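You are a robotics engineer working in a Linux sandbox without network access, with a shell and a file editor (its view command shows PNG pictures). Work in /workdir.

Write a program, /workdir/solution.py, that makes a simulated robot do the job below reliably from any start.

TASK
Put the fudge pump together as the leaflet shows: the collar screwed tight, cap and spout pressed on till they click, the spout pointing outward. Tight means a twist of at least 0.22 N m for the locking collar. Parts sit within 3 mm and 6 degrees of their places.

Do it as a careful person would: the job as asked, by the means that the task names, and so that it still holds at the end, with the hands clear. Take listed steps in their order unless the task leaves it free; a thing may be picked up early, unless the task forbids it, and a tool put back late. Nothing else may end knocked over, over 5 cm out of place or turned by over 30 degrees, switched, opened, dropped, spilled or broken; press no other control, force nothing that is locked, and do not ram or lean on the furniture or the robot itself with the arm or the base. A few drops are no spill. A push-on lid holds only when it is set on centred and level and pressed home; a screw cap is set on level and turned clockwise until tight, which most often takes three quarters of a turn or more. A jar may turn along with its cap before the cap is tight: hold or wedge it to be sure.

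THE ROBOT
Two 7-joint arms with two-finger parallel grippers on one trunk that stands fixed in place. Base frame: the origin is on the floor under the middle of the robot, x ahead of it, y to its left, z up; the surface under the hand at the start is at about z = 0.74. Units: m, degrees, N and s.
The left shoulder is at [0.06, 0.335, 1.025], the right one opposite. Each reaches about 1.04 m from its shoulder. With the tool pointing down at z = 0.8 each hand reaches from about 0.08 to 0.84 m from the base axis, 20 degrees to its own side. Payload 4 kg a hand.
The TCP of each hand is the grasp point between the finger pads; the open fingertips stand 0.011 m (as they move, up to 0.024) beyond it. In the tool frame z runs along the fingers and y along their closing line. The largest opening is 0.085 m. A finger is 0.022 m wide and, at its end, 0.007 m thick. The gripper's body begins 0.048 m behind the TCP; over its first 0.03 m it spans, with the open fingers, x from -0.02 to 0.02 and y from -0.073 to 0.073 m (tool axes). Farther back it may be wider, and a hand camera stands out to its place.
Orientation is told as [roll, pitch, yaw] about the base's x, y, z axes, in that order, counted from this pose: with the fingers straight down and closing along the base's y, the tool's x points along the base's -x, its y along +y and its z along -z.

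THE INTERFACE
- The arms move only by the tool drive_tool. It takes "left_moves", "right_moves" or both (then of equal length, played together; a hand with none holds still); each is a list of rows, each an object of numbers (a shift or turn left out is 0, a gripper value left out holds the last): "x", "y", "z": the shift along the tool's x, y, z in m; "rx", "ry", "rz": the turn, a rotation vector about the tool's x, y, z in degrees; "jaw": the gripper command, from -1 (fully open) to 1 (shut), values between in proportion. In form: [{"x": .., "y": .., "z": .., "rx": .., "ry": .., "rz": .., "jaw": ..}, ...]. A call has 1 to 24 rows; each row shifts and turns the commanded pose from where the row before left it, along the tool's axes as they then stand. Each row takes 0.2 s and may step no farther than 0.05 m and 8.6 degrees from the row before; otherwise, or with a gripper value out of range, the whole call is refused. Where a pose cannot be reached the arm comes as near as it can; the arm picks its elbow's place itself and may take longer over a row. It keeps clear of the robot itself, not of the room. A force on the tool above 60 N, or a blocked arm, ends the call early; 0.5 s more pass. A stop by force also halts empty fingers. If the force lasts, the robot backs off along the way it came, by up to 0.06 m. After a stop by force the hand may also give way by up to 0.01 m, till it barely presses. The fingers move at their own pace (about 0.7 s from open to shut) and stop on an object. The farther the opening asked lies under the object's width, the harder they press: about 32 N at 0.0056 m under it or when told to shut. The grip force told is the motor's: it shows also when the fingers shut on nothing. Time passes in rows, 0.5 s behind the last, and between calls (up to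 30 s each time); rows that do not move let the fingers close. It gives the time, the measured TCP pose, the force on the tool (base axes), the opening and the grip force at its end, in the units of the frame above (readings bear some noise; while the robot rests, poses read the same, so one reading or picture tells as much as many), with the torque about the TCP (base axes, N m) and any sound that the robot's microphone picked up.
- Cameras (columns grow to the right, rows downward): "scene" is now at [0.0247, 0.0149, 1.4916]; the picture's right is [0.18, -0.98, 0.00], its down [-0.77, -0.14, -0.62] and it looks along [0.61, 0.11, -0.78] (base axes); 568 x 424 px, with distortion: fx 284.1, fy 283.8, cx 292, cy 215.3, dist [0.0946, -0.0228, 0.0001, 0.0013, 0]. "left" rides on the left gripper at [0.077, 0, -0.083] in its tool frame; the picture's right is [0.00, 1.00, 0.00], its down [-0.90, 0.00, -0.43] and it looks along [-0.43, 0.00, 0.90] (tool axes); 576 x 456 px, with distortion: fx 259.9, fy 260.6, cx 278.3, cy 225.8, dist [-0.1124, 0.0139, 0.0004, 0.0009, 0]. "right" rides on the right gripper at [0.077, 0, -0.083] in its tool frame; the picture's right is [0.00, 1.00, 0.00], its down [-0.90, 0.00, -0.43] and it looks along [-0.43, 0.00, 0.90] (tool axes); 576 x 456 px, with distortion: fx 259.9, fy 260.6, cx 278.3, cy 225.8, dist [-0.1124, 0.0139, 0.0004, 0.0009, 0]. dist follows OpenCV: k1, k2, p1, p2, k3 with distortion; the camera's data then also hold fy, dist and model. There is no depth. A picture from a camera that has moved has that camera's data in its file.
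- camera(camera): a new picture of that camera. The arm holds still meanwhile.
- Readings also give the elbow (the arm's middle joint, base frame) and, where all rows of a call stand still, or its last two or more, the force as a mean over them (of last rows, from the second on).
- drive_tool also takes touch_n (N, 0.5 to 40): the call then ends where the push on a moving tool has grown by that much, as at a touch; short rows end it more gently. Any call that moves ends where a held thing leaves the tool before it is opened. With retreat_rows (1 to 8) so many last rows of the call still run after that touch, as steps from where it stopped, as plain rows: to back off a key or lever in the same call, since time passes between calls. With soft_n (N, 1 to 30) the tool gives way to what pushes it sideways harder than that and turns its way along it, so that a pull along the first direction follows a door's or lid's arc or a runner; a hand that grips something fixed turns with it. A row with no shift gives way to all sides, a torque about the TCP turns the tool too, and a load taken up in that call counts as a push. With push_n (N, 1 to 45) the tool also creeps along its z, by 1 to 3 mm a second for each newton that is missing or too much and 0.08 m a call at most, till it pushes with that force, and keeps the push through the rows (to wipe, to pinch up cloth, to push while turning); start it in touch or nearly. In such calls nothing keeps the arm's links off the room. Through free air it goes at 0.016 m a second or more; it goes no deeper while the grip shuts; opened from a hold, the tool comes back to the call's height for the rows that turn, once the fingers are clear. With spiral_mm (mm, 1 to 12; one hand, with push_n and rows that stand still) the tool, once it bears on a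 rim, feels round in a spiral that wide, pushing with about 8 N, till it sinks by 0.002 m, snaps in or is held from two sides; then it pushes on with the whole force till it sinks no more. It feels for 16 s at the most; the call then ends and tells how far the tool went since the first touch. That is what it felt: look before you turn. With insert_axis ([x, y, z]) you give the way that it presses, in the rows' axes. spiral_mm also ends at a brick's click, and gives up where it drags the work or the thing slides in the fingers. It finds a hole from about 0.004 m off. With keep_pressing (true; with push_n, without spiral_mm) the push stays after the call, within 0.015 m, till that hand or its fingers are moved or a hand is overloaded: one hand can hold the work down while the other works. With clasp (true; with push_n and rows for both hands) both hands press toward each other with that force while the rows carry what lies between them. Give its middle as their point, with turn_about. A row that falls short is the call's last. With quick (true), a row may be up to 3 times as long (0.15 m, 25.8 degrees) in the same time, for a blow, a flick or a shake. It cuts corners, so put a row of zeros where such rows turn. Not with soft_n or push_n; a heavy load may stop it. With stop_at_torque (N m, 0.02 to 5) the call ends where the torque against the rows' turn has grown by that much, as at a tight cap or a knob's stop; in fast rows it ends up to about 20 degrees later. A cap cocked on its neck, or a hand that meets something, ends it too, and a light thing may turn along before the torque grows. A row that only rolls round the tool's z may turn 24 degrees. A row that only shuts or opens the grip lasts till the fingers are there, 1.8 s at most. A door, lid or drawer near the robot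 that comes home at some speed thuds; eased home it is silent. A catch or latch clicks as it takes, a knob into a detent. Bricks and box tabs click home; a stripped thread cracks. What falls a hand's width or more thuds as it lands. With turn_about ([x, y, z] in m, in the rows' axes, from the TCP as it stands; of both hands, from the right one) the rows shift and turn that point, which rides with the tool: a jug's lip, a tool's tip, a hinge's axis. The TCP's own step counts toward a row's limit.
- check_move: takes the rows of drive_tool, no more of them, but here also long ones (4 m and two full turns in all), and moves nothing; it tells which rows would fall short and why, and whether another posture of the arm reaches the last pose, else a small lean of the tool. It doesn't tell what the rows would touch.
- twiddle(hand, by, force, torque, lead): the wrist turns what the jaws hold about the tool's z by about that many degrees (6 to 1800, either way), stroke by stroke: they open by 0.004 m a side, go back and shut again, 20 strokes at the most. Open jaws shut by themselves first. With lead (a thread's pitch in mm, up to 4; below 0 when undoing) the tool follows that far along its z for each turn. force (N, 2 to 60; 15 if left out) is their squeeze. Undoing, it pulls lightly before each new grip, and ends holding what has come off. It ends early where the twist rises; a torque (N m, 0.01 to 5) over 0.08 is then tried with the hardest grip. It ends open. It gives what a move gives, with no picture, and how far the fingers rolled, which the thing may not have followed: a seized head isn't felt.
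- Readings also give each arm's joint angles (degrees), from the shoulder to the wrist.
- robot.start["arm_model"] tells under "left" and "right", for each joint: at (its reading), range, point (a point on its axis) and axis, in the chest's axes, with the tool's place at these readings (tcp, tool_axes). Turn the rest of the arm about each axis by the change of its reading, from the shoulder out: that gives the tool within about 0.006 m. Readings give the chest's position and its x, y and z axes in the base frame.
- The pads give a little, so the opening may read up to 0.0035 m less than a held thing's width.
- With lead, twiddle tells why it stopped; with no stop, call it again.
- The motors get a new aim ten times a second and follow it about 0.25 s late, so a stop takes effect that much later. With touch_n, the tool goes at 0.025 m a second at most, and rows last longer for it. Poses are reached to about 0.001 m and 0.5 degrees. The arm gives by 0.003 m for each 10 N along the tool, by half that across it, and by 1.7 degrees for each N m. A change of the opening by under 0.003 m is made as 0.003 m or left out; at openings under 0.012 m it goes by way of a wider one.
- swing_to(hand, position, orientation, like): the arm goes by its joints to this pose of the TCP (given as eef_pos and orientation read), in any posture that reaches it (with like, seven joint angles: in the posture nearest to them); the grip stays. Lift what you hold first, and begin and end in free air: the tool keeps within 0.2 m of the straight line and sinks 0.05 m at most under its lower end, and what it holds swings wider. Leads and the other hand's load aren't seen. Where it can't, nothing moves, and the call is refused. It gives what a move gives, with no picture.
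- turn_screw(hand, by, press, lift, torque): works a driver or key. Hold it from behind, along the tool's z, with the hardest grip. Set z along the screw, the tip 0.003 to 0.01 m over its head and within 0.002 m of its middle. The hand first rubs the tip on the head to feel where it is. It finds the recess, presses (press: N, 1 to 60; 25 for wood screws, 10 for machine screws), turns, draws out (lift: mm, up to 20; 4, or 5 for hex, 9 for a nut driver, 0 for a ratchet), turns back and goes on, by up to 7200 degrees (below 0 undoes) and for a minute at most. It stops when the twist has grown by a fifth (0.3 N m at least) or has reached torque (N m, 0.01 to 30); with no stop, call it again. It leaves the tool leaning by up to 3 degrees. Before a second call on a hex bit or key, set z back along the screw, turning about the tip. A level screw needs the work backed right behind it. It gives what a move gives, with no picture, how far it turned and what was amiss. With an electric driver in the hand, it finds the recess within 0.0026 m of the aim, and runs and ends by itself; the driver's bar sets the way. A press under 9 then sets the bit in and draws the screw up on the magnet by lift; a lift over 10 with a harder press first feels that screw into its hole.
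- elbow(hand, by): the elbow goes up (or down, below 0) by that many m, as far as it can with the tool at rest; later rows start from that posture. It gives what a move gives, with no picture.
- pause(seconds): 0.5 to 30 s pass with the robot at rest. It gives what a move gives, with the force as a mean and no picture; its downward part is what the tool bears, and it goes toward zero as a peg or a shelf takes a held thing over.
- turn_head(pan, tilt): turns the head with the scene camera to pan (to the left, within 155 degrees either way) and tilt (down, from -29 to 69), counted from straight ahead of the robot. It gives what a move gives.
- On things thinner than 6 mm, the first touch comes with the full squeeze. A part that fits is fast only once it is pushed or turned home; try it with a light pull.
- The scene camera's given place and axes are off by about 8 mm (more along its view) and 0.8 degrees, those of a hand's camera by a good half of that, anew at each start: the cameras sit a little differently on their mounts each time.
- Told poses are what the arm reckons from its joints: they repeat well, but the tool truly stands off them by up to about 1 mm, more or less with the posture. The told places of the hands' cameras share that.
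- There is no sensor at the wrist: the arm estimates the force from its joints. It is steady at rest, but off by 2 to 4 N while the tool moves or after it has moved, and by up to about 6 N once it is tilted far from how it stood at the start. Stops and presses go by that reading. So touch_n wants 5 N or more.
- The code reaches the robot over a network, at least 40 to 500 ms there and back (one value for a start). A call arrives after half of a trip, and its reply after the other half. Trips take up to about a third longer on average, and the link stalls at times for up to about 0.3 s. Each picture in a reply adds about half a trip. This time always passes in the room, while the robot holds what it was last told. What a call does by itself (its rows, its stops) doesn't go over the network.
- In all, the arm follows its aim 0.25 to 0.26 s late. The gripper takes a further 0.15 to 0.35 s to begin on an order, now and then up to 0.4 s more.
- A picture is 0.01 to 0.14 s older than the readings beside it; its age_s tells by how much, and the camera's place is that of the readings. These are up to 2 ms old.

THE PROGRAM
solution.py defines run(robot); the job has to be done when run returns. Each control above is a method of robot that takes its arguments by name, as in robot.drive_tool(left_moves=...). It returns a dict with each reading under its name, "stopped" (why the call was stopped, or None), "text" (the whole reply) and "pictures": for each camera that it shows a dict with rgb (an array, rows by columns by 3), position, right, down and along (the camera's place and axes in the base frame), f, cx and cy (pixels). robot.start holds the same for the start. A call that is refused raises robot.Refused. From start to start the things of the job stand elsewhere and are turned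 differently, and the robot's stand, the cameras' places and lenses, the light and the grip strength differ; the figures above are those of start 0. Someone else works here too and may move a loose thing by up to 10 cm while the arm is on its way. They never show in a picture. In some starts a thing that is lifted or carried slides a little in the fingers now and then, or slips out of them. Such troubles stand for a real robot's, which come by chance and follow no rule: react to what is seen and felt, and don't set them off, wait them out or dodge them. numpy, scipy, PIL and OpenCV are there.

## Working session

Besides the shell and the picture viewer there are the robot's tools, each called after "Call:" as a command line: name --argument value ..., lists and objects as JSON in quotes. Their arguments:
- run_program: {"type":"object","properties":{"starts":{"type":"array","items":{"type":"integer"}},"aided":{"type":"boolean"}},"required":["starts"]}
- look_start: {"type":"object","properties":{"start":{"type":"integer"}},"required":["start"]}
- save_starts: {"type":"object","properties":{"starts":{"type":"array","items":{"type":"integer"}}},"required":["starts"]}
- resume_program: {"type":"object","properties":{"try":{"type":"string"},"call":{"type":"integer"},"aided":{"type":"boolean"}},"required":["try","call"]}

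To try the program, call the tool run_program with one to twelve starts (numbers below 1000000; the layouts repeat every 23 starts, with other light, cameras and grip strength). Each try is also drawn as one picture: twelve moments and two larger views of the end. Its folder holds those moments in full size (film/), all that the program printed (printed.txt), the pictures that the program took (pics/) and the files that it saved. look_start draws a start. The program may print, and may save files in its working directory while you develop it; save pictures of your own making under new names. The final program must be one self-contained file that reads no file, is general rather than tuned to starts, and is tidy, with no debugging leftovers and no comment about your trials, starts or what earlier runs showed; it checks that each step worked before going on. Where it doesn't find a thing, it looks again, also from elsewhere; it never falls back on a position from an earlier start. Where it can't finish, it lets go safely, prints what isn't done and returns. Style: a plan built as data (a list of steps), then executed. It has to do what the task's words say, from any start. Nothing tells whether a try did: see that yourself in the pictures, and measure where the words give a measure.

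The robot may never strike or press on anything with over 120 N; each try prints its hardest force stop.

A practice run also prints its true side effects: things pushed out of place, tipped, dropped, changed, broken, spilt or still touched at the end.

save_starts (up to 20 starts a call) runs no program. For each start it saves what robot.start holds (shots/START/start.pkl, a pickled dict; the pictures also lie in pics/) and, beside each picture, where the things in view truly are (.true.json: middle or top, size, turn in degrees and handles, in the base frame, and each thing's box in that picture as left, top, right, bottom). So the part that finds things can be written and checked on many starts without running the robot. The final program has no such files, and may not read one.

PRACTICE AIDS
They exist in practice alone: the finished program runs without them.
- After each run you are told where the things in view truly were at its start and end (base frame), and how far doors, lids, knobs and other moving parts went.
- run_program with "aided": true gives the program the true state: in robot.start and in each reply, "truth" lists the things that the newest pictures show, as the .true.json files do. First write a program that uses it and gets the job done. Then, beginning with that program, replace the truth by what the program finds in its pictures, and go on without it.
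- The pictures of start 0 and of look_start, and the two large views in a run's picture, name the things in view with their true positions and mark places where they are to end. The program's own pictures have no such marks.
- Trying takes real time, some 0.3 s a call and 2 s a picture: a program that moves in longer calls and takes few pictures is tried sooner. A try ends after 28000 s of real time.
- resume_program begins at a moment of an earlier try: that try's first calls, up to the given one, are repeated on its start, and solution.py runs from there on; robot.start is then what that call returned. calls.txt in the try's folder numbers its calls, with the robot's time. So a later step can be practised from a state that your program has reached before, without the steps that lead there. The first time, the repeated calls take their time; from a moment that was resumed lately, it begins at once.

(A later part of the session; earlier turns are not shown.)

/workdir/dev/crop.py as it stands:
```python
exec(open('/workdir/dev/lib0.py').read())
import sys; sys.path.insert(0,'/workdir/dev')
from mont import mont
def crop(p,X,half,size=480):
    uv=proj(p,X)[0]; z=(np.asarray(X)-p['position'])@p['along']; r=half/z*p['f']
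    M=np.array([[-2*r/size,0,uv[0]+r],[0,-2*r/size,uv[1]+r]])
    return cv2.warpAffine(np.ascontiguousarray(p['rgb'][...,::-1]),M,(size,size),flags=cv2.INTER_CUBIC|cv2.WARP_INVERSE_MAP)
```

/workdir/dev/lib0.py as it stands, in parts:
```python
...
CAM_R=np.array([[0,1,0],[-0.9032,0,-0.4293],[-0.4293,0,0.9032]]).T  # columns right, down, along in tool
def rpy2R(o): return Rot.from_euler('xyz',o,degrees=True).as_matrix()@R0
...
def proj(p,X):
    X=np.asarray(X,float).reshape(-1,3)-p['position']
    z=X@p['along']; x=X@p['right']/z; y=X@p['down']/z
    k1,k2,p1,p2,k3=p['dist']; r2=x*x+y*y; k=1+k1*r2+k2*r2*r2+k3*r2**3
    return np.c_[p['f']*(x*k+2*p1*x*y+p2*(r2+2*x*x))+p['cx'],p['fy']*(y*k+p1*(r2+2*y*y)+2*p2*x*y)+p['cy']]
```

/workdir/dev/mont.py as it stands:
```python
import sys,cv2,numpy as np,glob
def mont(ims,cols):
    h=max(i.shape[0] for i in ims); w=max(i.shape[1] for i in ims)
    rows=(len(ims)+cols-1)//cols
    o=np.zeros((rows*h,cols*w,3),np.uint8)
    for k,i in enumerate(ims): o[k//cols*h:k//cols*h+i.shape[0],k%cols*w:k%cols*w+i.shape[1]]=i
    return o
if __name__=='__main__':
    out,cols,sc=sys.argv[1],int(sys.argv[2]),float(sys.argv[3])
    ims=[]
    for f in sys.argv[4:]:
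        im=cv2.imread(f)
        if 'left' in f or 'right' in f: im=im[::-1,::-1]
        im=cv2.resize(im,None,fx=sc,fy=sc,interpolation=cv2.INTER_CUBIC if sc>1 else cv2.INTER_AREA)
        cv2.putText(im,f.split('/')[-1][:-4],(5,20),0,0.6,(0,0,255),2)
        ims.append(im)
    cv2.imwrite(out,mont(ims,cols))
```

Call:
run_program --starts '[0,2,3,4,5,6,7,8,9,10,11,12]' --aided true

```text
start 0: the program ran to its end; ended at 52 s after 26 calls; force stops 0; side effects: none; picture: runs/017_start0/film.png
truly, at the start (base frame, m): large valve ball middle [0.769, -0.34, 0.749], turned -157.0 degrees; pump spring middle [0.778, 0.07, 0.765], turned -88.0 degrees; pump plunger middle [0.555, 0.042, 0.799], turned 102.0 degrees; pump cover middle [0.551, 0.448, 0.76], turned 18.0 degrees; portion ring middle [0.509, -0.173, 0.747], turned 51.0 degrees; portion ring middle [0.579, -0.16, 0.755], turned 176.0 degrees; small valve ball middle [0.756, -0.17, 0.747], turned -149.0 degrees; locking collar middle [0.771, -0.016, 0.757], turned -35.0 degrees; plunger cap middle [0.63, -0.081, 0.764], turned -57.0 degrees; pump spout middle [0.761, -0.219, 0.751], turned 149.0 degrees; pump body middle [0.65, 0.088, 0.798], turned -90.0 degrees; small drying board middle [0.65, -0.145, 0.772], turned -90.0 degrees; large drying board middle [0.599, 0.349, 0.751], turned -107.0 degrees; fudge pump leaflet middle [0.928, 0.105, 0.873], turned -89.0 degrees
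truly, at the end (base frame, m): large valve ball middle [0.769, -0.34, 0.749], turned -157.0 degrees; pump spring middle [0.778, 0.07, 0.765], turned -88.0 degrees; pump plunger middle [0.555, 0.042, 0.799], turned 102.0 degrees; pump cover middle [0.551, 0.448, 0.76], turned 18.0 degrees; portion ring middle [0.509, -0.173, 0.747], turned 51.0 degrees; portion ring middle [0.579, -0.16, 0.755], turned 176.0 degrees; small valve ball middle [0.756, -0.17, 0.747], turned -149.0 degrees; locking collar middle [0.771, -0.016, 0.757], turned -35.0 degrees; plunger cap middle [0.63, -0.081, 0.764], turned -57.0 degrees; pump spout middle [0.761, -0.219, 0.751], turned 149.0 degrees; large drying board middle [0.599, 0.349, 0.751], turned -107.0 degrees; small drying board middle [0.65, -0.145, 0.772], turned -90.0 degrees; pump body middle [0.65, 0.088, 0.798], turned -90.0 degrees
left 12.4 [  38.  -19.   40.   45.   10.  -49. -203.]
right 13.7 [ 101.  -12.   80.   18.    4.  -45. -220.]

start 2: the program ran to its end; ended at 54 s after 26 calls; force stops 0; side effects: none; picture: runs/017_start2/film.png
truly, at the start (base frame, m): large valve ball middle [0.704, -0.198, 0.757], turned 36.0 degrees; pump spring middle [0.485, 0.072, 0.765], turned -61.0 degrees; pump plunger middle [0.758, 0.138, 0.799], turned 176.0 degrees; pump cover middle [0.626, 0.395, 0.764], turned -116.0 degrees; portion ring middle [0.788, 0.01, 0.747], turned 33.0 degrees; portion ring middle [0.706, -0.249, 0.755], turned 35.0 degrees; small valve ball middle [0.659, 0.124, 0.747], turned -76.0 degrees; locking collar middle [0.525, -0.113, 0.757], turned 176.0 degrees; plunger cap middle [0.488, -0.185, 0.757], turned -177.0 degrees; pump spout middle [0.664, -0.115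, 0.761], turned 106.0 degrees; pump body middle [0.65, 0.038, 0.798], turned -90.0 degrees; large drying board middle [0.681, 0.331, 0.751], turned -74.0 degrees; small drying board middle [0.678, -0.187, 0.772], turned -81.0 degrees
truly, at the end (base frame, m): large valve ball middle [0.704, -0.198, 0.757], turned 36.0 degrees; pump spring middle [0.485, 0.072, 0.765], turned -61.0 degrees; pump plunger middle [0.758, 0.138, 0.799], turned 176.0 degrees; pump cover middle [0.626, 0.395, 0.764], turned -116.0 degrees; portion ring middle [0.788, 0.01, 0.747], turned 33.0 degrees; portion ring middle [0.706, -0.249, 0.755], turned 35.0 degrees; small valve ball middle [0.659, 0.124, 0.747], turned -76.0 degrees; locking collar middle [0.525, -0.113, 0.757], turned 176.0 degrees; plunger cap middle [0.488, -0.185, 0.757], turned -177.0 degrees; pump spout middle [0.664, -0.115, 0.761], turned 106.0 degrees; large drying board middle [0.681, 0.331, 0.751], turned -74.0 degrees; small drying board middle [0.678, -0.187, 0.772], turned -81.0 degrees
left 12.7 [  40.  -19.   42.   44.   10.  -50. -203.]
go left [0.69 0.14 0.94] err [0.3 1.7 0.2] F [-0.2, -2.6, -2.8] M [0.44, -0.06, 0.22] w 0.0853  
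right 13.6 [ 102.  -15.   85.   18.    0.  -47. -216.]
go right [ 0.69 -0.36  0.94] err [ 1.5  1.3 -1.1] F [-0.5, -0.4, 1.5] M [0.04, 0.12, -0.01] w 0.0853

start 3: the program ran to its end; ended at 54 s after 26 calls; force stops 0; side effects: none; picture: runs/017_start3/film.png
truly, at the start (base frame, m): large valve ball middle [0.645, -0.209, 0.757], turned -80.0 degrees; pump spring middle [0.444, 0.216, 0.765], turned 106.0 degrees; pump plunger middle [0.485, 0.069, 0.799], turned 144.0 degrees; pump cover middle [0.764, 0.302, 0.761], turned 94.0 degrees; portion ring middle [0.614, -0.387, 0.747], turned 85.0 degrees; portion ring middle [0.499, -0.289, 0.747], turned 75.0 degrees; small valve ball middle [0.763, -0.151, 0.747], turned 2.0 degrees; locking collar middle [0.402, -0.076, 0.757], turned -73.0 degrees; plunger cap middle [0.749, 0.048, 0.757], turned 23.0 degrees; pump spout middle [0.51, -0.082, 0.751], turned -150.0 degrees; pump body middle [0.65, -0.012, 0.798], turned -90.0 degrees; small drying board middle [0.65, -0.245, 0.772], turned -90.0 degrees; large drying board middle [0.701, 0.233, 0.751], turned -83.0 degrees
truly, at the end (base frame, m): large valve ball middle [0.645, -0.209, 0.757], turned -80.0 degrees; pump spring middle [0.444, 0.216, 0.765], turned 106.0 degrees; pump plunger middle [0.485, 0.069, 0.799], turned 144.0 degrees; pump cover middle [0.764, 0.302, 0.761], turned 94.0 degrees; portion ring middle [0.614, -0.387, 0.747], turned 85.0 degrees; portion ring middle [0.499, -0.289, 0.747], turned 75.0 degrees; small valve ball middle [0.763, -0.151, 0.747], turned 2.0 degrees; locking collar middle [0.402, -0.076, 0.757], turned -73.0 degrees; plunger cap middle [0.749, 0.048, 0.757], turned 23.0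 degrees; pump spout middle [0.51, -0.082, 0.751], turned -150.0 degrees; small drying board middle [0.65, -0.245, 0.772], turned -90.0 degrees; large drying board middle [0.701, 0.233, 0.751], turned -83.0 degrees; pump body middle [0.65, -0.012, 0.798], turned -90.0 degrees
left 12.6 [  31.  -21.   34.   50.   13.  -52. -202.]
go left [0.69 0.42 0.94] err [ 0.9 -1.6 -0.8] F [-0.9, 0.8, 0.1] M [-0.14, 0.07, 0.21] w 0.0851  
right 13.9 [ 101.  -13.   82.   18.    3.  -46. -219.]

start 4: the program ran to its end; ended at 52 s after 26 calls; force stops 0; side effects: none; picture: runs/017_start4/film.png
truly, at the start (base frame, m): large valve ball middle [0.476, -0.07, 0.749], turned -161.0 degrees; pump spring middle [0.537, 0.135, 0.756], turned 164.0 degrees; pump plunger middle [0.47, 0.259, 0.807], turned -121.0 degrees; pump cover middle [0.572, 0.446, 0.758], turned 115.0 degrees; portion ring middle [0.519, 0.046, 0.747], turned 64.0 degrees; portion ring middle [0.447, 0.018, 0.747], turned 86.0 degrees; small valve ball middle [0.709, -0.239, 0.755], turned 106.0 degrees; locking collar middle [0.797, -0.181, 0.757], turned 16.0 degrees; plunger cap middle [0.754, -0.033, 0.757], turned 30.0 degrees; pump spout middle [0.755, -0.31, 0.756], turned -160.0 degrees; small drying board middle [0.65, -0.195, 0.772], turned -90.0 degrees; large drying board middle [0.565, 0.303, 0.751], turned -105.0 degrees; pump body middle [0.65, 0.038, 0.798], turned -90.0 degrees
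truly, at the end (base frame, m): large valve ball middle [0.476, -0.07, 0.749], turned -161.0 degrees; pump spring middle [0.537, 0.135, 0.756], turned 164.0 degrees; pump plunger middle [0.47, 0.259, 0.807], turned -121.0 degrees; pump cover middle [0.572, 0.446, 0.758], turned 115.0 degrees; portion ring middle [0.519, 0.046, 0.747], turned 64.0 degrees; portion ring middle [0.447, 0.018, 0.747], turned 86.0 degrees; small valve ball middle [0.709, -0.239, 0.755], turned 106.0 degrees; locking collar middle [0.797, -0.181, 0.757], turned 16.0 degrees; plunger cap middle [0.754, -0.033, 0.757], turned 30.0 degrees; pump spout middle [0.755, -0.31, 0.756], turned -160.0 degrees; large drying board middle [0.565, 0.303, 0.751], turned -105.0 degrees; small drying board middle [0.65, -0.195, 0.772], turned -90.0 degrees
left 12.4 [  41.   -4.   39.   36.   20.  -53. -206.]
right 13.9 [  97.   -7.   70.   17.   10.  -42. -227.]
go right [ 0.69 -0.1   0.94] err [-0.7  1.3  1.5] F [-0.2, -0.7, 1.1] M [0.29, 0.02, 0.16] w 0.0852

start 5: the program ran to its end; ended at 45 s after 26 calls; force stops 0; side effects: none; picture: runs/017_start5/film.png
truly, at the start (base frame, m): large valve ball middle [0.713, -0.294, 0.749], turned 3.0 degrees; pump spring middle [0.55, 0.364, 0.765], turned -72.0 degrees; pump plunger middle [0.61, 0.309, 0.807], turned -160.0 degrees; pump cover middle [0.727, 0.421, 0.763], turned 167.0 degrees; portion ring middle [0.865, -0.189, 0.747], turned 141.0 degrees; portion ring middle [0.768, -0.184, 0.747], turned -147.0 degrees; small valve ball middle [0.678, -0.269, 0.747], turned -32.0 degrees; locking collar middle [0.783, 0.021, 0.757], turned -10.0 degrees; plunger cap middle [0.559, -0.301, 0.757], turned 58.0 degrees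; pump spout middle [0.506, -0.214, 0.751], turned -175.0 degrees; pump body middle [0.65, 0.088, 0.798], turned -90.0 degrees; small drying board middle [0.65, -0.145, 0.772], turned -90.0 degrees
truly, at the end (base frame, m): large valve ball middle [0.713, -0.294, 0.749], turned 3.0 degrees; pump spring middle [0.55, 0.364, 0.765], turned -72.0 degrees; pump plunger middle [0.61, 0.309, 0.807], turned -160.0 degrees; pump cover middle [0.727, 0.421, 0.763], turned 167.0 degrees; portion ring middle [0.865, -0.189, 0.747], turned 141.0 degrees; portion ring middle [0.768, -0.184, 0.747], turned -147.0 degrees; small valve ball middle [0.678, -0.269, 0.747], turned -32.0 degrees; locking collar middle [0.783, 0.021, 0.757], turned -10.0 degrees; plunger cap middle [0.559, -0.301, 0.757], turned 58.0 degrees; pump spout middle [0.506, -0.214, 0.751], turned -175.0 degrees; large drying board middle [0.693, 0.331, 0.751], turned -100.0 degrees; small drying board middle [0.65, -0.145, 0.772], turned -90.0 degrees; pump body middle [0.65, 0.088, 0.798], turned -90.0 degrees
left 12.0 [  24.   -7.   25.   44.   21.  -56. -203.]
right 12.4 [ 102.  -20.   91.   18.   -5.  -51. -210.]

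start 6: the program ran to its end; ended at 44 s after 26 calls; force stops 0; side effects: none; picture: runs/017_start6/film.png
truly, at the start (base frame, m): large valve ball middle [0.652, -0.291, 0.757], turned 115.0 degrees; pump spring middle [0.828, 0.132, 0.765], turned 79.0 degrees; pump plunger middle [0.604, 0.014, 0.799], turned 25.0 degrees; pump cover middle [0.607, 0.347, 0.758], turned 104.0 degrees; portion ring middle [0.612, -0.132, 0.752], turned -112.0 degrees; portion ring middle [0.559, -0.105, 0.747], turned -167.0 degrees; small valve ball middle [0.657, -0.244, 0.755], turned 23.0 degrees; locking collar middle [0.85, -0.195, 0.757], turned 5.0 degrees; plunger cap middle [0.608, -0.343, 0.757], turned -88.0 degrees; pump spout middle [0.705, -0.262, 0.759], turned -55.0 degrees; pump body middle [0.7, 0.038, 0.798], turned -90.0 degrees
truly, at the end (base frame, m): large valve ball middle [0.652, -0.291, 0.757], turned 115.0 degrees; pump spring middle [0.828, 0.132, 0.765], turned 79.0 degrees; pump plunger middle [0.604, 0.014, 0.799], turned 25.0 degrees; pump cover middle [0.607, 0.347, 0.758], turned 104.0 degrees; portion ring middle [0.612, -0.132, 0.752], turned -112.0 degrees; portion ring middle [0.559, -0.105, 0.747], turned -167.0 degrees; small valve ball middle [0.657, -0.244, 0.755], turned 23.0 degrees; locking collar middle [0.85, -0.195, 0.757], turned 5.0 degrees; plunger cap middle [0.608, -0.343, 0.757], turned -88.0 degrees; pump spout middle [0.705, -0.262, 0.759], turned -55.0 degrees; large drying board middle [0.712, 0.313, 0.751], turned -82.0 degrees; small drying board middle [0.7, -0.195, 0.772], turned -90.0 degrees
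left 11.5 [  13.   -7.   26.   33.   21.  -46. -189.]
right 6.4 [-12.  -4. -78.  15.  50. -43.  86.]
go right [ 0.45 -0.36  0.94] err [ 0.6 -1.5  0.9] F [-1.8, -0.4, -1.4] M [0.1, -0.27, -0.03] w 0.0851

start 7: the program ran to its end; ended at 54 s after 26 calls; force stops 0; side effects: none; picture: runs/017_start7/film.png
truly, at the start (base frame, m): large valve ball middle [0.577, 0.116, 0.749], turned -134.0 degrees; pump spring middle [0.595, 0.05, 0.765], turned -42.0 degrees; pump plunger middle [0.569, 0.29, 0.799], turned -130.0 degrees; pump cover middle [0.784, 0.396, 0.762], turned -89.0 degrees; portion ring middle [0.548, -0.111, 0.747], turned -110.0 degrees; portion ring middle [0.572, -0.062, 0.747], turned -19.0 degrees; small valve ball middle [0.742, -0.167, 0.755], turned -116.0 degrees; locking collar middle [0.802, -0.028, 0.761], turned -150.0 degrees; plunger cap middle [0.586, -0.244, 0.757], turned -52.0 degrees; pump spout middle [0.783, -0.28, 0.755], turned -83.0 degrees; pump body middle [0.7, 0.088, 0.798], turned -90.0 degrees; large drying board middle [0.733, 0.32, 0.751], turned -84.0 degrees; small drying board middle [0.722, -0.153, 0.772], turned -92.0 degrees
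truly, at the end (base frame, m): large valve ball middle [0.577, 0.116, 0.749], turned -134.0 degrees; pump spring middle [0.595, 0.05, 0.765], turned -42.0 degrees; pump plunger middle [0.569, 0.29, 0.799], turned -130.0 degrees; pump cover middle [0.784, 0.396, 0.762], turned -89.0 degrees; portion ring middle [0.548, -0.111, 0.747], turned -110.0 degrees; portion ring middle [0.572, -0.062, 0.747], turned -19.0 degrees; small valve ball middle [0.742, -0.167, 0.755], turned -116.0 degrees; locking collar middle [0.802, -0.028, 0.761], turned -150.0 degrees; plunger cap middle [0.586, -0.244, 0.757], turned -52.0 degrees; pump spout middle [0.783, -0.28, 0.755], turned -83.0 degrees; large drying board middle [0.733, 0.32, 0.751], turned -84.0 degrees; small drying board middle [0.722, -0.153, 0.772], turned -92.0 degrees
left 12.1 [  59.  -27.   71.   36.   -7.  -54. -192.]
go left [0.69 0.14 0.94] err [0.6 0.3 1.5] F [-0.2, 1.6, 1.9] M [-0.24, 0.08, -0.24] w 0.0852  
right 14.9 [  81.    3.   42.   17.   22.  -39. -240.]
go right [ 0.69 -0.36  0.94] err [-1.8 -0.4 -0.4] F [-0.4, 1.5, -0.4] M [-0.19, 0.03, 0.06] w 0.0852

start 8: the program ran to its end; ended at 46 s after 26 calls; force stops 0; side effects: none; picture: runs/017_start8/film.png
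truly, at the start (base frame, m): large valve ball middle [0.555, 0.078, 0.749], turned -144.0 degrees; pump spring middle [0.501, 0.028, 0.765], turned -72.0 degrees; pump plunger middle [0.415, 0.229, 0.752], turned -105.0 degrees; pump cover middle [0.614, 0.289, 0.765], turned 72.0 degrees; portion ring middle [0.497, -0.06, 0.747], turned 144.0 degrees; portion ring middle [0.549, -0.041, 0.747], turned 162.0 degrees; small valve ball middle [0.598, 0.077, 0.747], turned 149.0 degrees; locking collar middle [0.767, -0.065, 0.757], turned 122.0 degrees; plunger cap middle [0.539, -0.429, 0.757], turned 178.0 degrees; pump spout middle [0.75, -0.332, 0.754], turned -75.0 degrees; small drying board middle [0.65, -0.245, 0.772], turned -90.0 degrees; pump body middle [0.65, -0.012, 0.798], turned -90.0 degrees; large drying board middle [0.602, 0.26, 0.751], turned -111.0 degrees
truly, at the end (base frame, m): large valve ball middle [0.555, 0.078, 0.749], turned -144.0 degrees; pump spring middle [0.501, 0.028, 0.765], turned -72.0 degrees; pump plunger middle [0.415, 0.229, 0.752], turned -105.0 degrees; pump cover middle [0.614, 0.289, 0.765], turned 72.0 degrees; portion ring middle [0.497, -0.06, 0.747], turned 144.0 degrees; portion ring middle [0.549, -0.041, 0.747], turned 162.0 degrees; small valve ball middle [0.598, 0.077, 0.747], turned 149.0 degrees; locking collar middle [0.767, -0.065, 0.757], turned 122.0 degrees; plunger cap middle [0.539, -0.429, 0.757], turned 178.0 degrees; pump spout middle [0.75, -0.332, 0.754], turned -75.0 degrees; large drying board middle [0.602, 0.26, 0.751], turned -111.0 degrees; small drying board middle [0.65, -0.245, 0.772], turned -90.0 degrees; pump body middle [0.65, -0.012, 0.798], turned -90.0 degrees
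left 12.3 [  29.   -3.   25.   42.   23.  -57. -208.]
right 13.4 [ 100.   -8.   75.   18.    8.  -43. -224.]
go right [ 0.69 -0.1   0.94] err [-0.3 -1.6  0. ] F [-0.9, -0.3, 1.4] M [0.0, -0.13, 0.12] w 0.0852

start 9: the program ran to its end; ended at 51 s after 26 calls; force stops 0; side effects: none; picture: runs/017_start9/film.png
truly, at the start (base frame, m): large valve ball middle [0.721, 0.034, 0.749], turned -164.0 degrees; pump spring middle [0.527, 0.268, 0.765], turned -34.0 degrees; pump plunger middle [0.719, 0.289, 0.807], turned 39.0 degrees; pump cover middle [0.694, 0.47, 0.765], turned -1.0 degrees; portion ring middle [0.508, -0.092, 0.755], turned 21.0 degrees; portion ring middle [0.51, 0.119, 0.747], turned 153.0 degrees; small valve ball middle [0.546, 0.172, 0.747], turned -151.0 degrees; locking collar middle [0.581, -0.3, 0.757], turned 64.0 degrees; plunger cap middle [0.513, 0.001, 0.764], turned -82.0 degrees; pump spout middle [0.62, -0.156, 0.754], turned 120.0 degrees; pump body middle [0.65, 0.138, 0.798], turned -90.0 degrees; small drying board middle [0.526, -0.07, 0.772], turned -80.0 degrees; large drying board middle [0.692, 0.395, 0.751], turned -86.0 degrees
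truly, at the end (base frame, m): large valve ball middle [0.721, 0.034, 0.749], turned -164.0 degrees; pump spring middle [0.527, 0.268, 0.765], turned -34.0 degrees; pump plunger middle [0.719, 0.289, 0.807], turned 39.0 degrees; pump cover middle [0.694, 0.47, 0.765], turned -1.0 degrees; portion ring middle [0.508, -0.092, 0.755], turned 21.0 degrees; portion ring middle [0.51, 0.119, 0.747], turned 153.0 degrees; small valve ball middle [0.546, 0.172, 0.747], turned -151.0 degrees; locking collar middle [0.581, -0.3, 0.757], turned 64.0 degrees; plunger cap middle [0.513, 0.001, 0.764], turned -82.0 degrees; pump spout middle [0.62, -0.156, 0.754], turned 120.0 degrees; large drying board middle [0.692, 0.395, 0.751], turned -86.0 degrees; small drying board middle [0.526, -0.07, 0.772], turned -80.0 degrees; pump body middle [0.65, 0.138, 0.798], turned -90.0 degrees
left 13.0 [  58.   -9.   42.   28.   15.  -43. -217.]
go left [0.69 0.42 0.94] err [-1.6 -0.6 -0.4] F [-1.2, 1.3, 1.0] M [-0.37, -0.07, -0.02] w 0.0853  
right 14.4 [  81.    3.   42.   17.   22.  -39. -241.]

start 10: the program ran to its end; ended at 54 s after 26 calls; force stops 0; side effects: none; picture: runs/017_start10/film.png
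truly, at the start (base frame, m): large valve ball middle [0.776, -0.057, 0.749], turned 104.0 degrees; pump spring middle [0.753, 0.192, 0.765], turned 167.0 degrees; pump plunger middle [0.571, 0.101, 0.752], turned 180.0 degrees; pump cover middle [0.508, 0.358, 0.758], turned -46.0 degrees; portion ring middle [0.462, -0.292, 0.747], turned 159.0 degrees; portion ring middle [0.486, -0.009, 0.747], turned -165.0 degrees; small valve ball middle [0.545, -0.017, 0.747], turned 81.0 degrees; locking collar middle [0.831, -0.094, 0.757], turned -2.0 degrees; plunger cap middle [0.466, -0.213, 0.757], turned -44.0 degrees; pump spout middle [0.75, -0.248, 0.756], turned 12.0 degrees; pump body middle [0.65, 0.088, 0.798], turned -90.0 degrees; large drying board middle [0.612, 0.312, 0.751], turned -89.0 degrees; small drying board middle [0.65, -0.145, 0.772], turned -90.0 degrees; fudge pump leaflet middle [0.927, 0.182, 0.873], turned -97.0 degrees
truly, at the end (base frame, m): large valve ball middle [0.776, -0.057, 0.749], turned 104.0 degrees; pump spring middle [0.753, 0.192, 0.765], turned 167.0 degrees; pump plunger middle [0.571, 0.101, 0.752], turned 180.0 degrees; pump cover middle [0.508, 0.358, 0.758], turned -46.0 degrees; portion ring middle [0.462, -0.292, 0.747], turned 159.0 degrees; portion ring middle [0.486, -0.009, 0.747], turned -165.0 degrees; small valve ball middle [0.545, -0.017, 0.747], turned 81.0 degrees; locking collar middle [0.831, -0.094, 0.757], turned -2.0 degrees; plunger cap middle [0.466, -0.213, 0.757], turned -44.0 degrees; pump spout middle [0.75, -0.248, 0.756], turned 12.0 degrees; large drying board middle [0.612, 0.312, 0.751], turned -89.0 degrees; small drying board middle [0.65, -0.145, 0.772], turned -90.0 degrees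; pump body middle [0.65, 0.088, 0.798], turned -90.0 degrees
left 12.3 [  42.  -18.   42.   42.   10.  -48. -203.]
go left [0.69 0.14 0.94] err [-0.6  1.6 -0.4] F [2.5, 0.2, -0.2] M [0.06, 0.2, 0.05] w 0.0853  
go left [0.69 0.42 0.94] err [ 0.4 -1.9 -0.5] F [3.3, 0.4, 0.9] M [0.09, 0.6, -0.18] w 0.0853  
right 15.2 [  81.    3.   42.   17.   22.  -39. -240.]
go right [ 0.69 -0.1   0.94] err [ 0.4 -1.6  1.1] F [-2.4, 1.1, -0.5] M [-0.41, -0.33, -0.23] w 0.0853

start 11: the program ran to its end; ended at 45 s after 26 calls; force stops 0; side effects: none; picture: runs/017_start11/film.png
truly, at the start (base frame, m): large valve ball middle [0.429, -0.433, 0.749], turned -11.0 degrees; pump spring middle [0.451, 0.124, 0.765], turned -126.0 degrees; pump plunger middle [0.759, 0.168, 0.799], turned -172.0 degrees; pump cover middle [0.731, 0.277, 0.759], turned 0.0 degrees; portion ring middle [0.816, -0.366, 0.747], turned 15.0 degrees; portion ring middle [0.526, -0.423, 0.747], turned -80.0 degrees; small valve ball middle [0.755, -0.293, 0.747], turned 165.0 degrees; locking collar middle [0.453, -0.179, 0.757], turned 103.0 degrees; plunger cap middle [0.43, -0.257, 0.757], turned -80.0 degrees; pump spout middle [0.647, -0.336, 0.759], turned 149.0 degrees; pump body middle [0.65, -0.062, 0.798], turned -90.0 degrees; large drying board middle [0.645, 0.184, 0.751], turned -91.0 degrees; small drying board middle [0.662, -0.257, 0.772], turned -87.0 degrees; fudge pump leaflet middle [0.916, -0.096, 0.873], turned -82.0 degrees
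truly, at the end (base frame, m): large valve ball middle [0.429, -0.433, 0.749], turned -11.0 degrees; pump spring middle [0.451, 0.124, 0.765], turned -126.0 degrees; pump plunger middle [0.759, 0.168, 0.799], turned -172.0 degrees; pump cover middle [0.731, 0.277, 0.759], turned 0.0 degrees; portion ring middle [0.816, -0.366, 0.747], turned 15.0 degrees; portion ring middle [0.526, -0.423, 0.747], turned -80.0 degrees; small valve ball middle [0.755, -0.293, 0.747], turned 165.0 degrees; locking collar middle [0.453, -0.179, 0.757], turned 103.0 degrees; plunger cap middle [0.43, -0.257, 0.757], turned -80.0 degrees; pump spout middle [0.647, -0.336, 0.759], turned 149.0 degrees; small drying board middle [0.662, -0.257, 0.772], turned -87.0 degrees; large drying board middle [0.645, 0.184, 0.751], turned -91.0 degrees; pump body middle [0.65, -0.062, 0.798], turned -90.0 degrees
left 12.2 [  24.  -24.   28.   53.   14.  -50. -201.]
go left [0.69 0.42 0.94] err [-1.  -1.8  0. ] F [1.2, 0.4, -1.9] M [0.01, -0.03, -0.09] w 0.0853  
right 7.3 [ -0.   4. -57.  15.  41. -40.  97.]

start 12: the program ran to its end; ended at 56 s after 26 calls; force stops 0; side effects: none; picture: runs/017_start12/film.png
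truly, at the start (base frame, m): large valve ball middle [0.495, 0.003, 0.749], turned -13.0 degrees; pump spring middle [0.753, -0.073, 0.765], turned 79.0 degrees; pump plunger middle [0.768, 0.179, 0.752], turned -85.0 degrees; pump cover middle [0.65, 0.309, 0.762], turned -72.0 degrees; portion ring middle [0.466, -0.199, 0.747], turned 127.0 degrees; portion ring middle [0.497, -0.277, 0.747], turned -68.0 degrees; small valve ball middle [0.587, -0.405, 0.747], turned -132.0 degrees; locking collar middle [0.52, -0.068, 0.757], turned 60.0 degrees; plunger cap middle [0.645, -0.407, 0.757], turned -97.0 degrees; pump spout middle [0.674, -0.274, 0.762], turned -26.0 degrees; pump body middle [0.65, -0.012, 0.798], turned -90.0 degrees; large drying board middle [0.59, 0.228, 0.751], turned -90.0 degrees; small drying board middle [0.65, -0.245, 0.772], turned -90.0 degrees; fudge pump leaflet middle [0.913, -0.028, 0.873], turned -98.0 degrees
truly, at the end (base frame, m): large valve ball middle [0.495, 0.003, 0.749], turned -13.0 degrees; pump spring middle [0.753, -0.073, 0.765], turned 79.0 degrees; pump plunger middle [0.768, 0.179, 0.752], turned -85.0 degrees; pump cover middle [0.65, 0.309, 0.762], turned -72.0 degrees; portion ring middle [0.466, -0.199, 0.747], turned 127.0 degrees; portion ring middle [0.497, -0.277, 0.747], turned -68.0 degrees; small valve ball middle [0.587, -0.405, 0.747], turned -132.0 degrees; locking collar middle [0.52, -0.068, 0.757], turned 60.0 degrees; plunger cap middle [0.645, -0.407, 0.757], turned -97.0 degrees; pump spout middle [0.674, -0.274, 0.762], turned -26.0 degrees; small drying board middle [0.65, -0.245, 0.772], turned -90.0 degrees; large drying board middle [0.59, 0.228, 0.751], turned -90.0 degrees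; pump body middle [0.65, -0.012, 0.798], turned -90.0 degrees
left 12.5 [  24.  -23.   29.   54.   14.  -52. -201.]
go left [0.69 0.42 0.94] err [ 1.9 -0.3 -0.1] F [1.2, 0.2, 0.6] M [0.27, 0.06, 0.05] w 0.0851  
right 13.5 [ 100.  -19.   88.   18.   -3.  -50. -211.]
go right [ 0.69 -0.36  0.94] err [ 2.3 -0.6  1.2] F [-1.6, 3.2, 0.5] M [-0.4, -0.24, -0.32] w 0.0851
```

```bash
cd /workdir; ls -la --time-style=full-iso runs/017_start*/film.png | awk '{print $7,$9}' | cut -c1-8,19- | tr '\n' ' '; python dev/mont.py pics/a.png 4 0.85 $(ls runs/017_start9/pics/*.png | grep -v 000_) $(ls runs/017_start5/pics/*.png | grep -v 000_ | sed -n '2p;6,8p') $(ls runs/017_start12/pics/*.png | grep -v 000_ | sed -n '2p;6,8p')
```

```text
00:00:00 runs/017_start0/film.png 00:00:00 runs/017_start10/film.png 00:00:00 runs/017_start11/film.png 00:00:00 runs/017_start12/film.png 00:00:00 runs/017_start2/film.png 00:00:00 runs/017_start3/film.png 00:00:00 runs/017_start4/film.png 00:00:00 runs/017_start5/film.png 00:00:00 runs/017_start6/film.png 00:00:00 runs/017_start7/film.png 00:00:00 runs/017_start8/film.png 00:00:00 runs/017_start9/film.png 
```

View /workdir/pics/a.png

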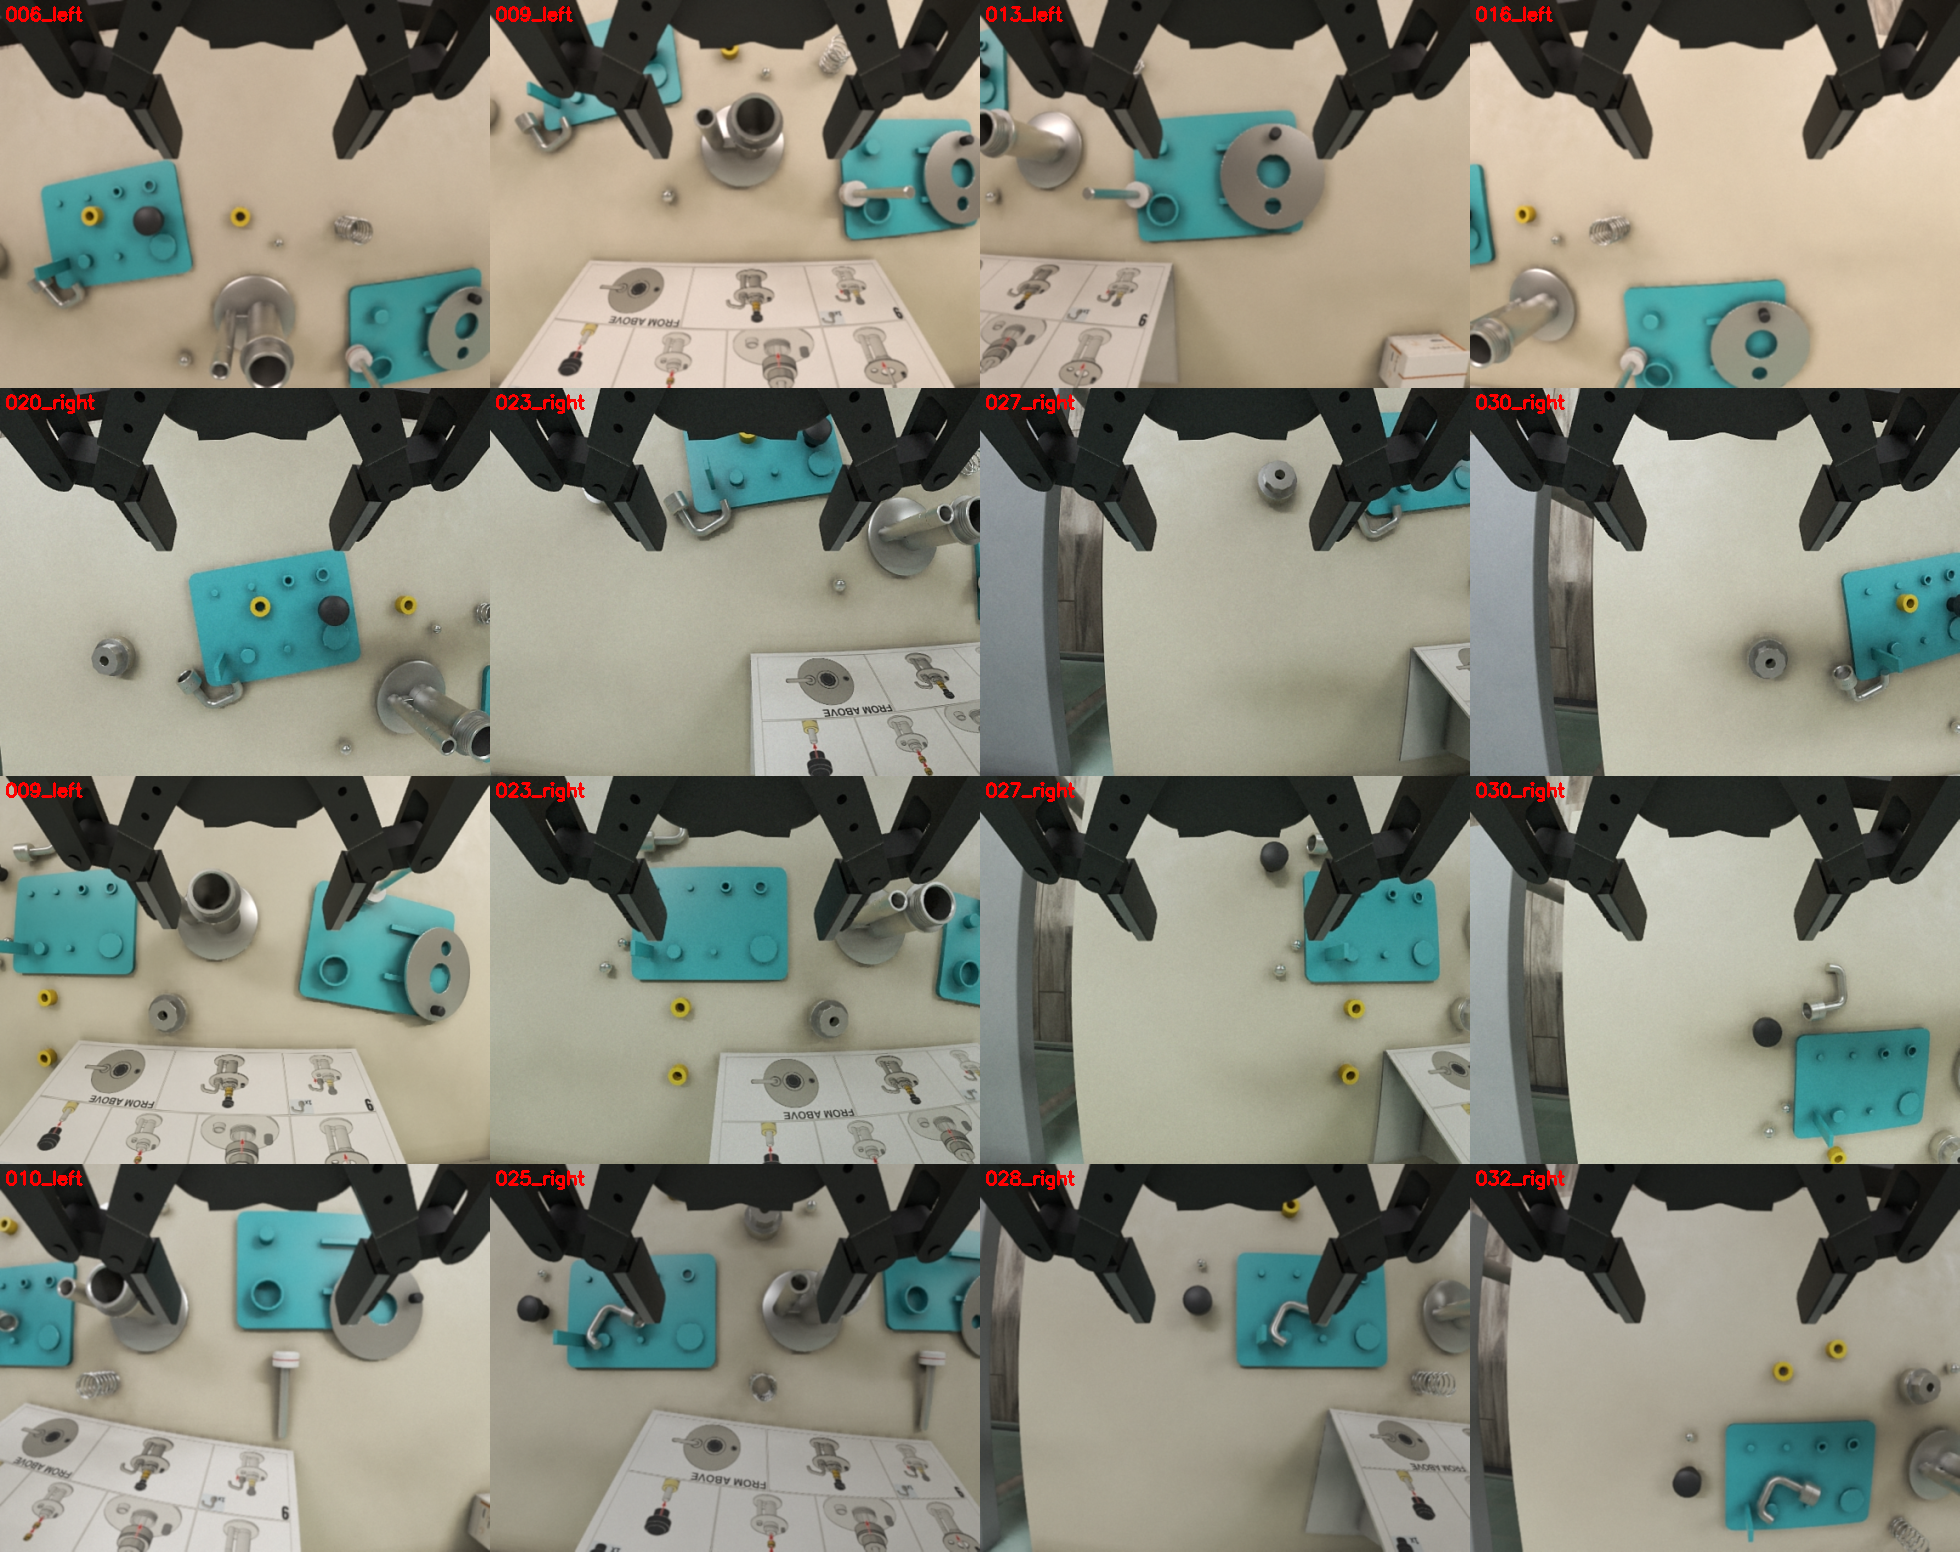

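```bash
cd /workdir; cat > /tmp/t.py <<'EOF'
exec(open('/workdir/dev/crop.py').read())
np.set_printoptions(precision=2,suppress=True,linewidth=200)
for run in ('017_start3','017_start9','009_start1'):
  L=pickle.load(open(f'runs/{run}/log.pkl','rb')); out=[]
  for n,c,p,t,r in L:
    if c=='scene': continue
    R=rpy2R(r[c+'_orientation']); o=np.array(r[c+'_eef_pos'])
    Rc=np.c_[p['right'],p['down'],p['along']]
    out.append(c[0]+str((R.T@(p['position']-o))*1000)+str(Rot.from_matrix(R.T@Rc@CAM_R.T).as_rotvec(degrees=True)))
  print(run,' '.join(out[:10]))
L=pickle.load(open('runs/004_start0/log.pkl','rb'))
ims=[]
for name,half,k in(('spring',.035,4),('spout',.055,4),('collar',.04,2),('cap',.03,2)):
    c=[]
    for n,cam,p,t,r in L:
        for q in t or []:
            if name in q['name']:
                X=np.array(q['centre']); uv=proj(p,X)[0]
                if 40<uv[0]<536 and 30<uv[1]<260: c.append((np.linalg.norm(X-p['position']),len(c),p,X))
    for d,_,p,X in sorted(c)[:k]: ims.append(crop(p,X,half,420))
cv2.imwrite('pics/a.png',mont(ims,4))
EOF
python /tmp/t.py
```

```text
017_start3 l[ 77.08  -0.52 -82.31][ 0.01 -0.1   0.04] l[ 77.08  -0.97 -82.49][-0.02 -0.11  0.04] l[ 76.96  -0.82 -82.38][-0.03 -0.03  0.05] l[ 76.98  -1.01 -82.23][-0.03 -0.1  -0.01] r[ 77.38   0.04 -82.91][ 0.03 -0.07  0.02] r[ 77.3   -0.06 -82.5 ][ 0.06 -0.06  0.04] r[ 77.37   0.06 -82.56][-0.02 -0.11  0.02] r[ 77.14   0.36 -82.78][-0.01 -0.12  0.04]
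017_start9 l[ 76.2   -0.82 -82.7 ][ 0.05 -0.1   0.16] l[ 75.96  -0.9  -82.47][ 0.13 -0.08  0.15] l[ 75.9   -1.   -82.56][ 0.1  -0.01  0.14] l[ 76.33  -1.04 -82.97][ 0.13 -0.02  0.11] r[ 77.14  -0.27 -82.56][ 0.12 -0.04  0.11] r[ 76.98  -0.74 -82.76][ 0.06 -0.03  0.15] r[ 77.07  -0.14 -82.72][ 0.08 -0.02  0.14] r[ 77.51  -0.44 -82.73][ 0.08 -0.04  0.14]
009_start1 l[ 78.01   0.26 -82.5 ][ 0.04 -0.02  0.03] l[ 75.94  -0.62 -82.43][-0.01 -0.08 -0.02] l[ 77.58  -0.77 -82.54][ 0.   -0.07 -0.05] l[ 77.68  -0.77 -82.44][ 0.03 -0.02 -0.02] l[ 77.59  -1.37 -82.34][ 0.02 -0.05 -0.04] l[ 77.52  -0.77 -82.4 ][ 0.04 -0.08 -0.02] l[ 77.62  -0.97 -82.1 ][ 0.05 -0.08 -0.03] r[ 78.11   0.6  -82.44][-0.   -0.05 -0.02] r[ 77.95   0.44 -82.57][-0.02 -0.06  0.  ] r[ 77.83   0.44 -82.41][-0.03 -0.04  0.  ]
```

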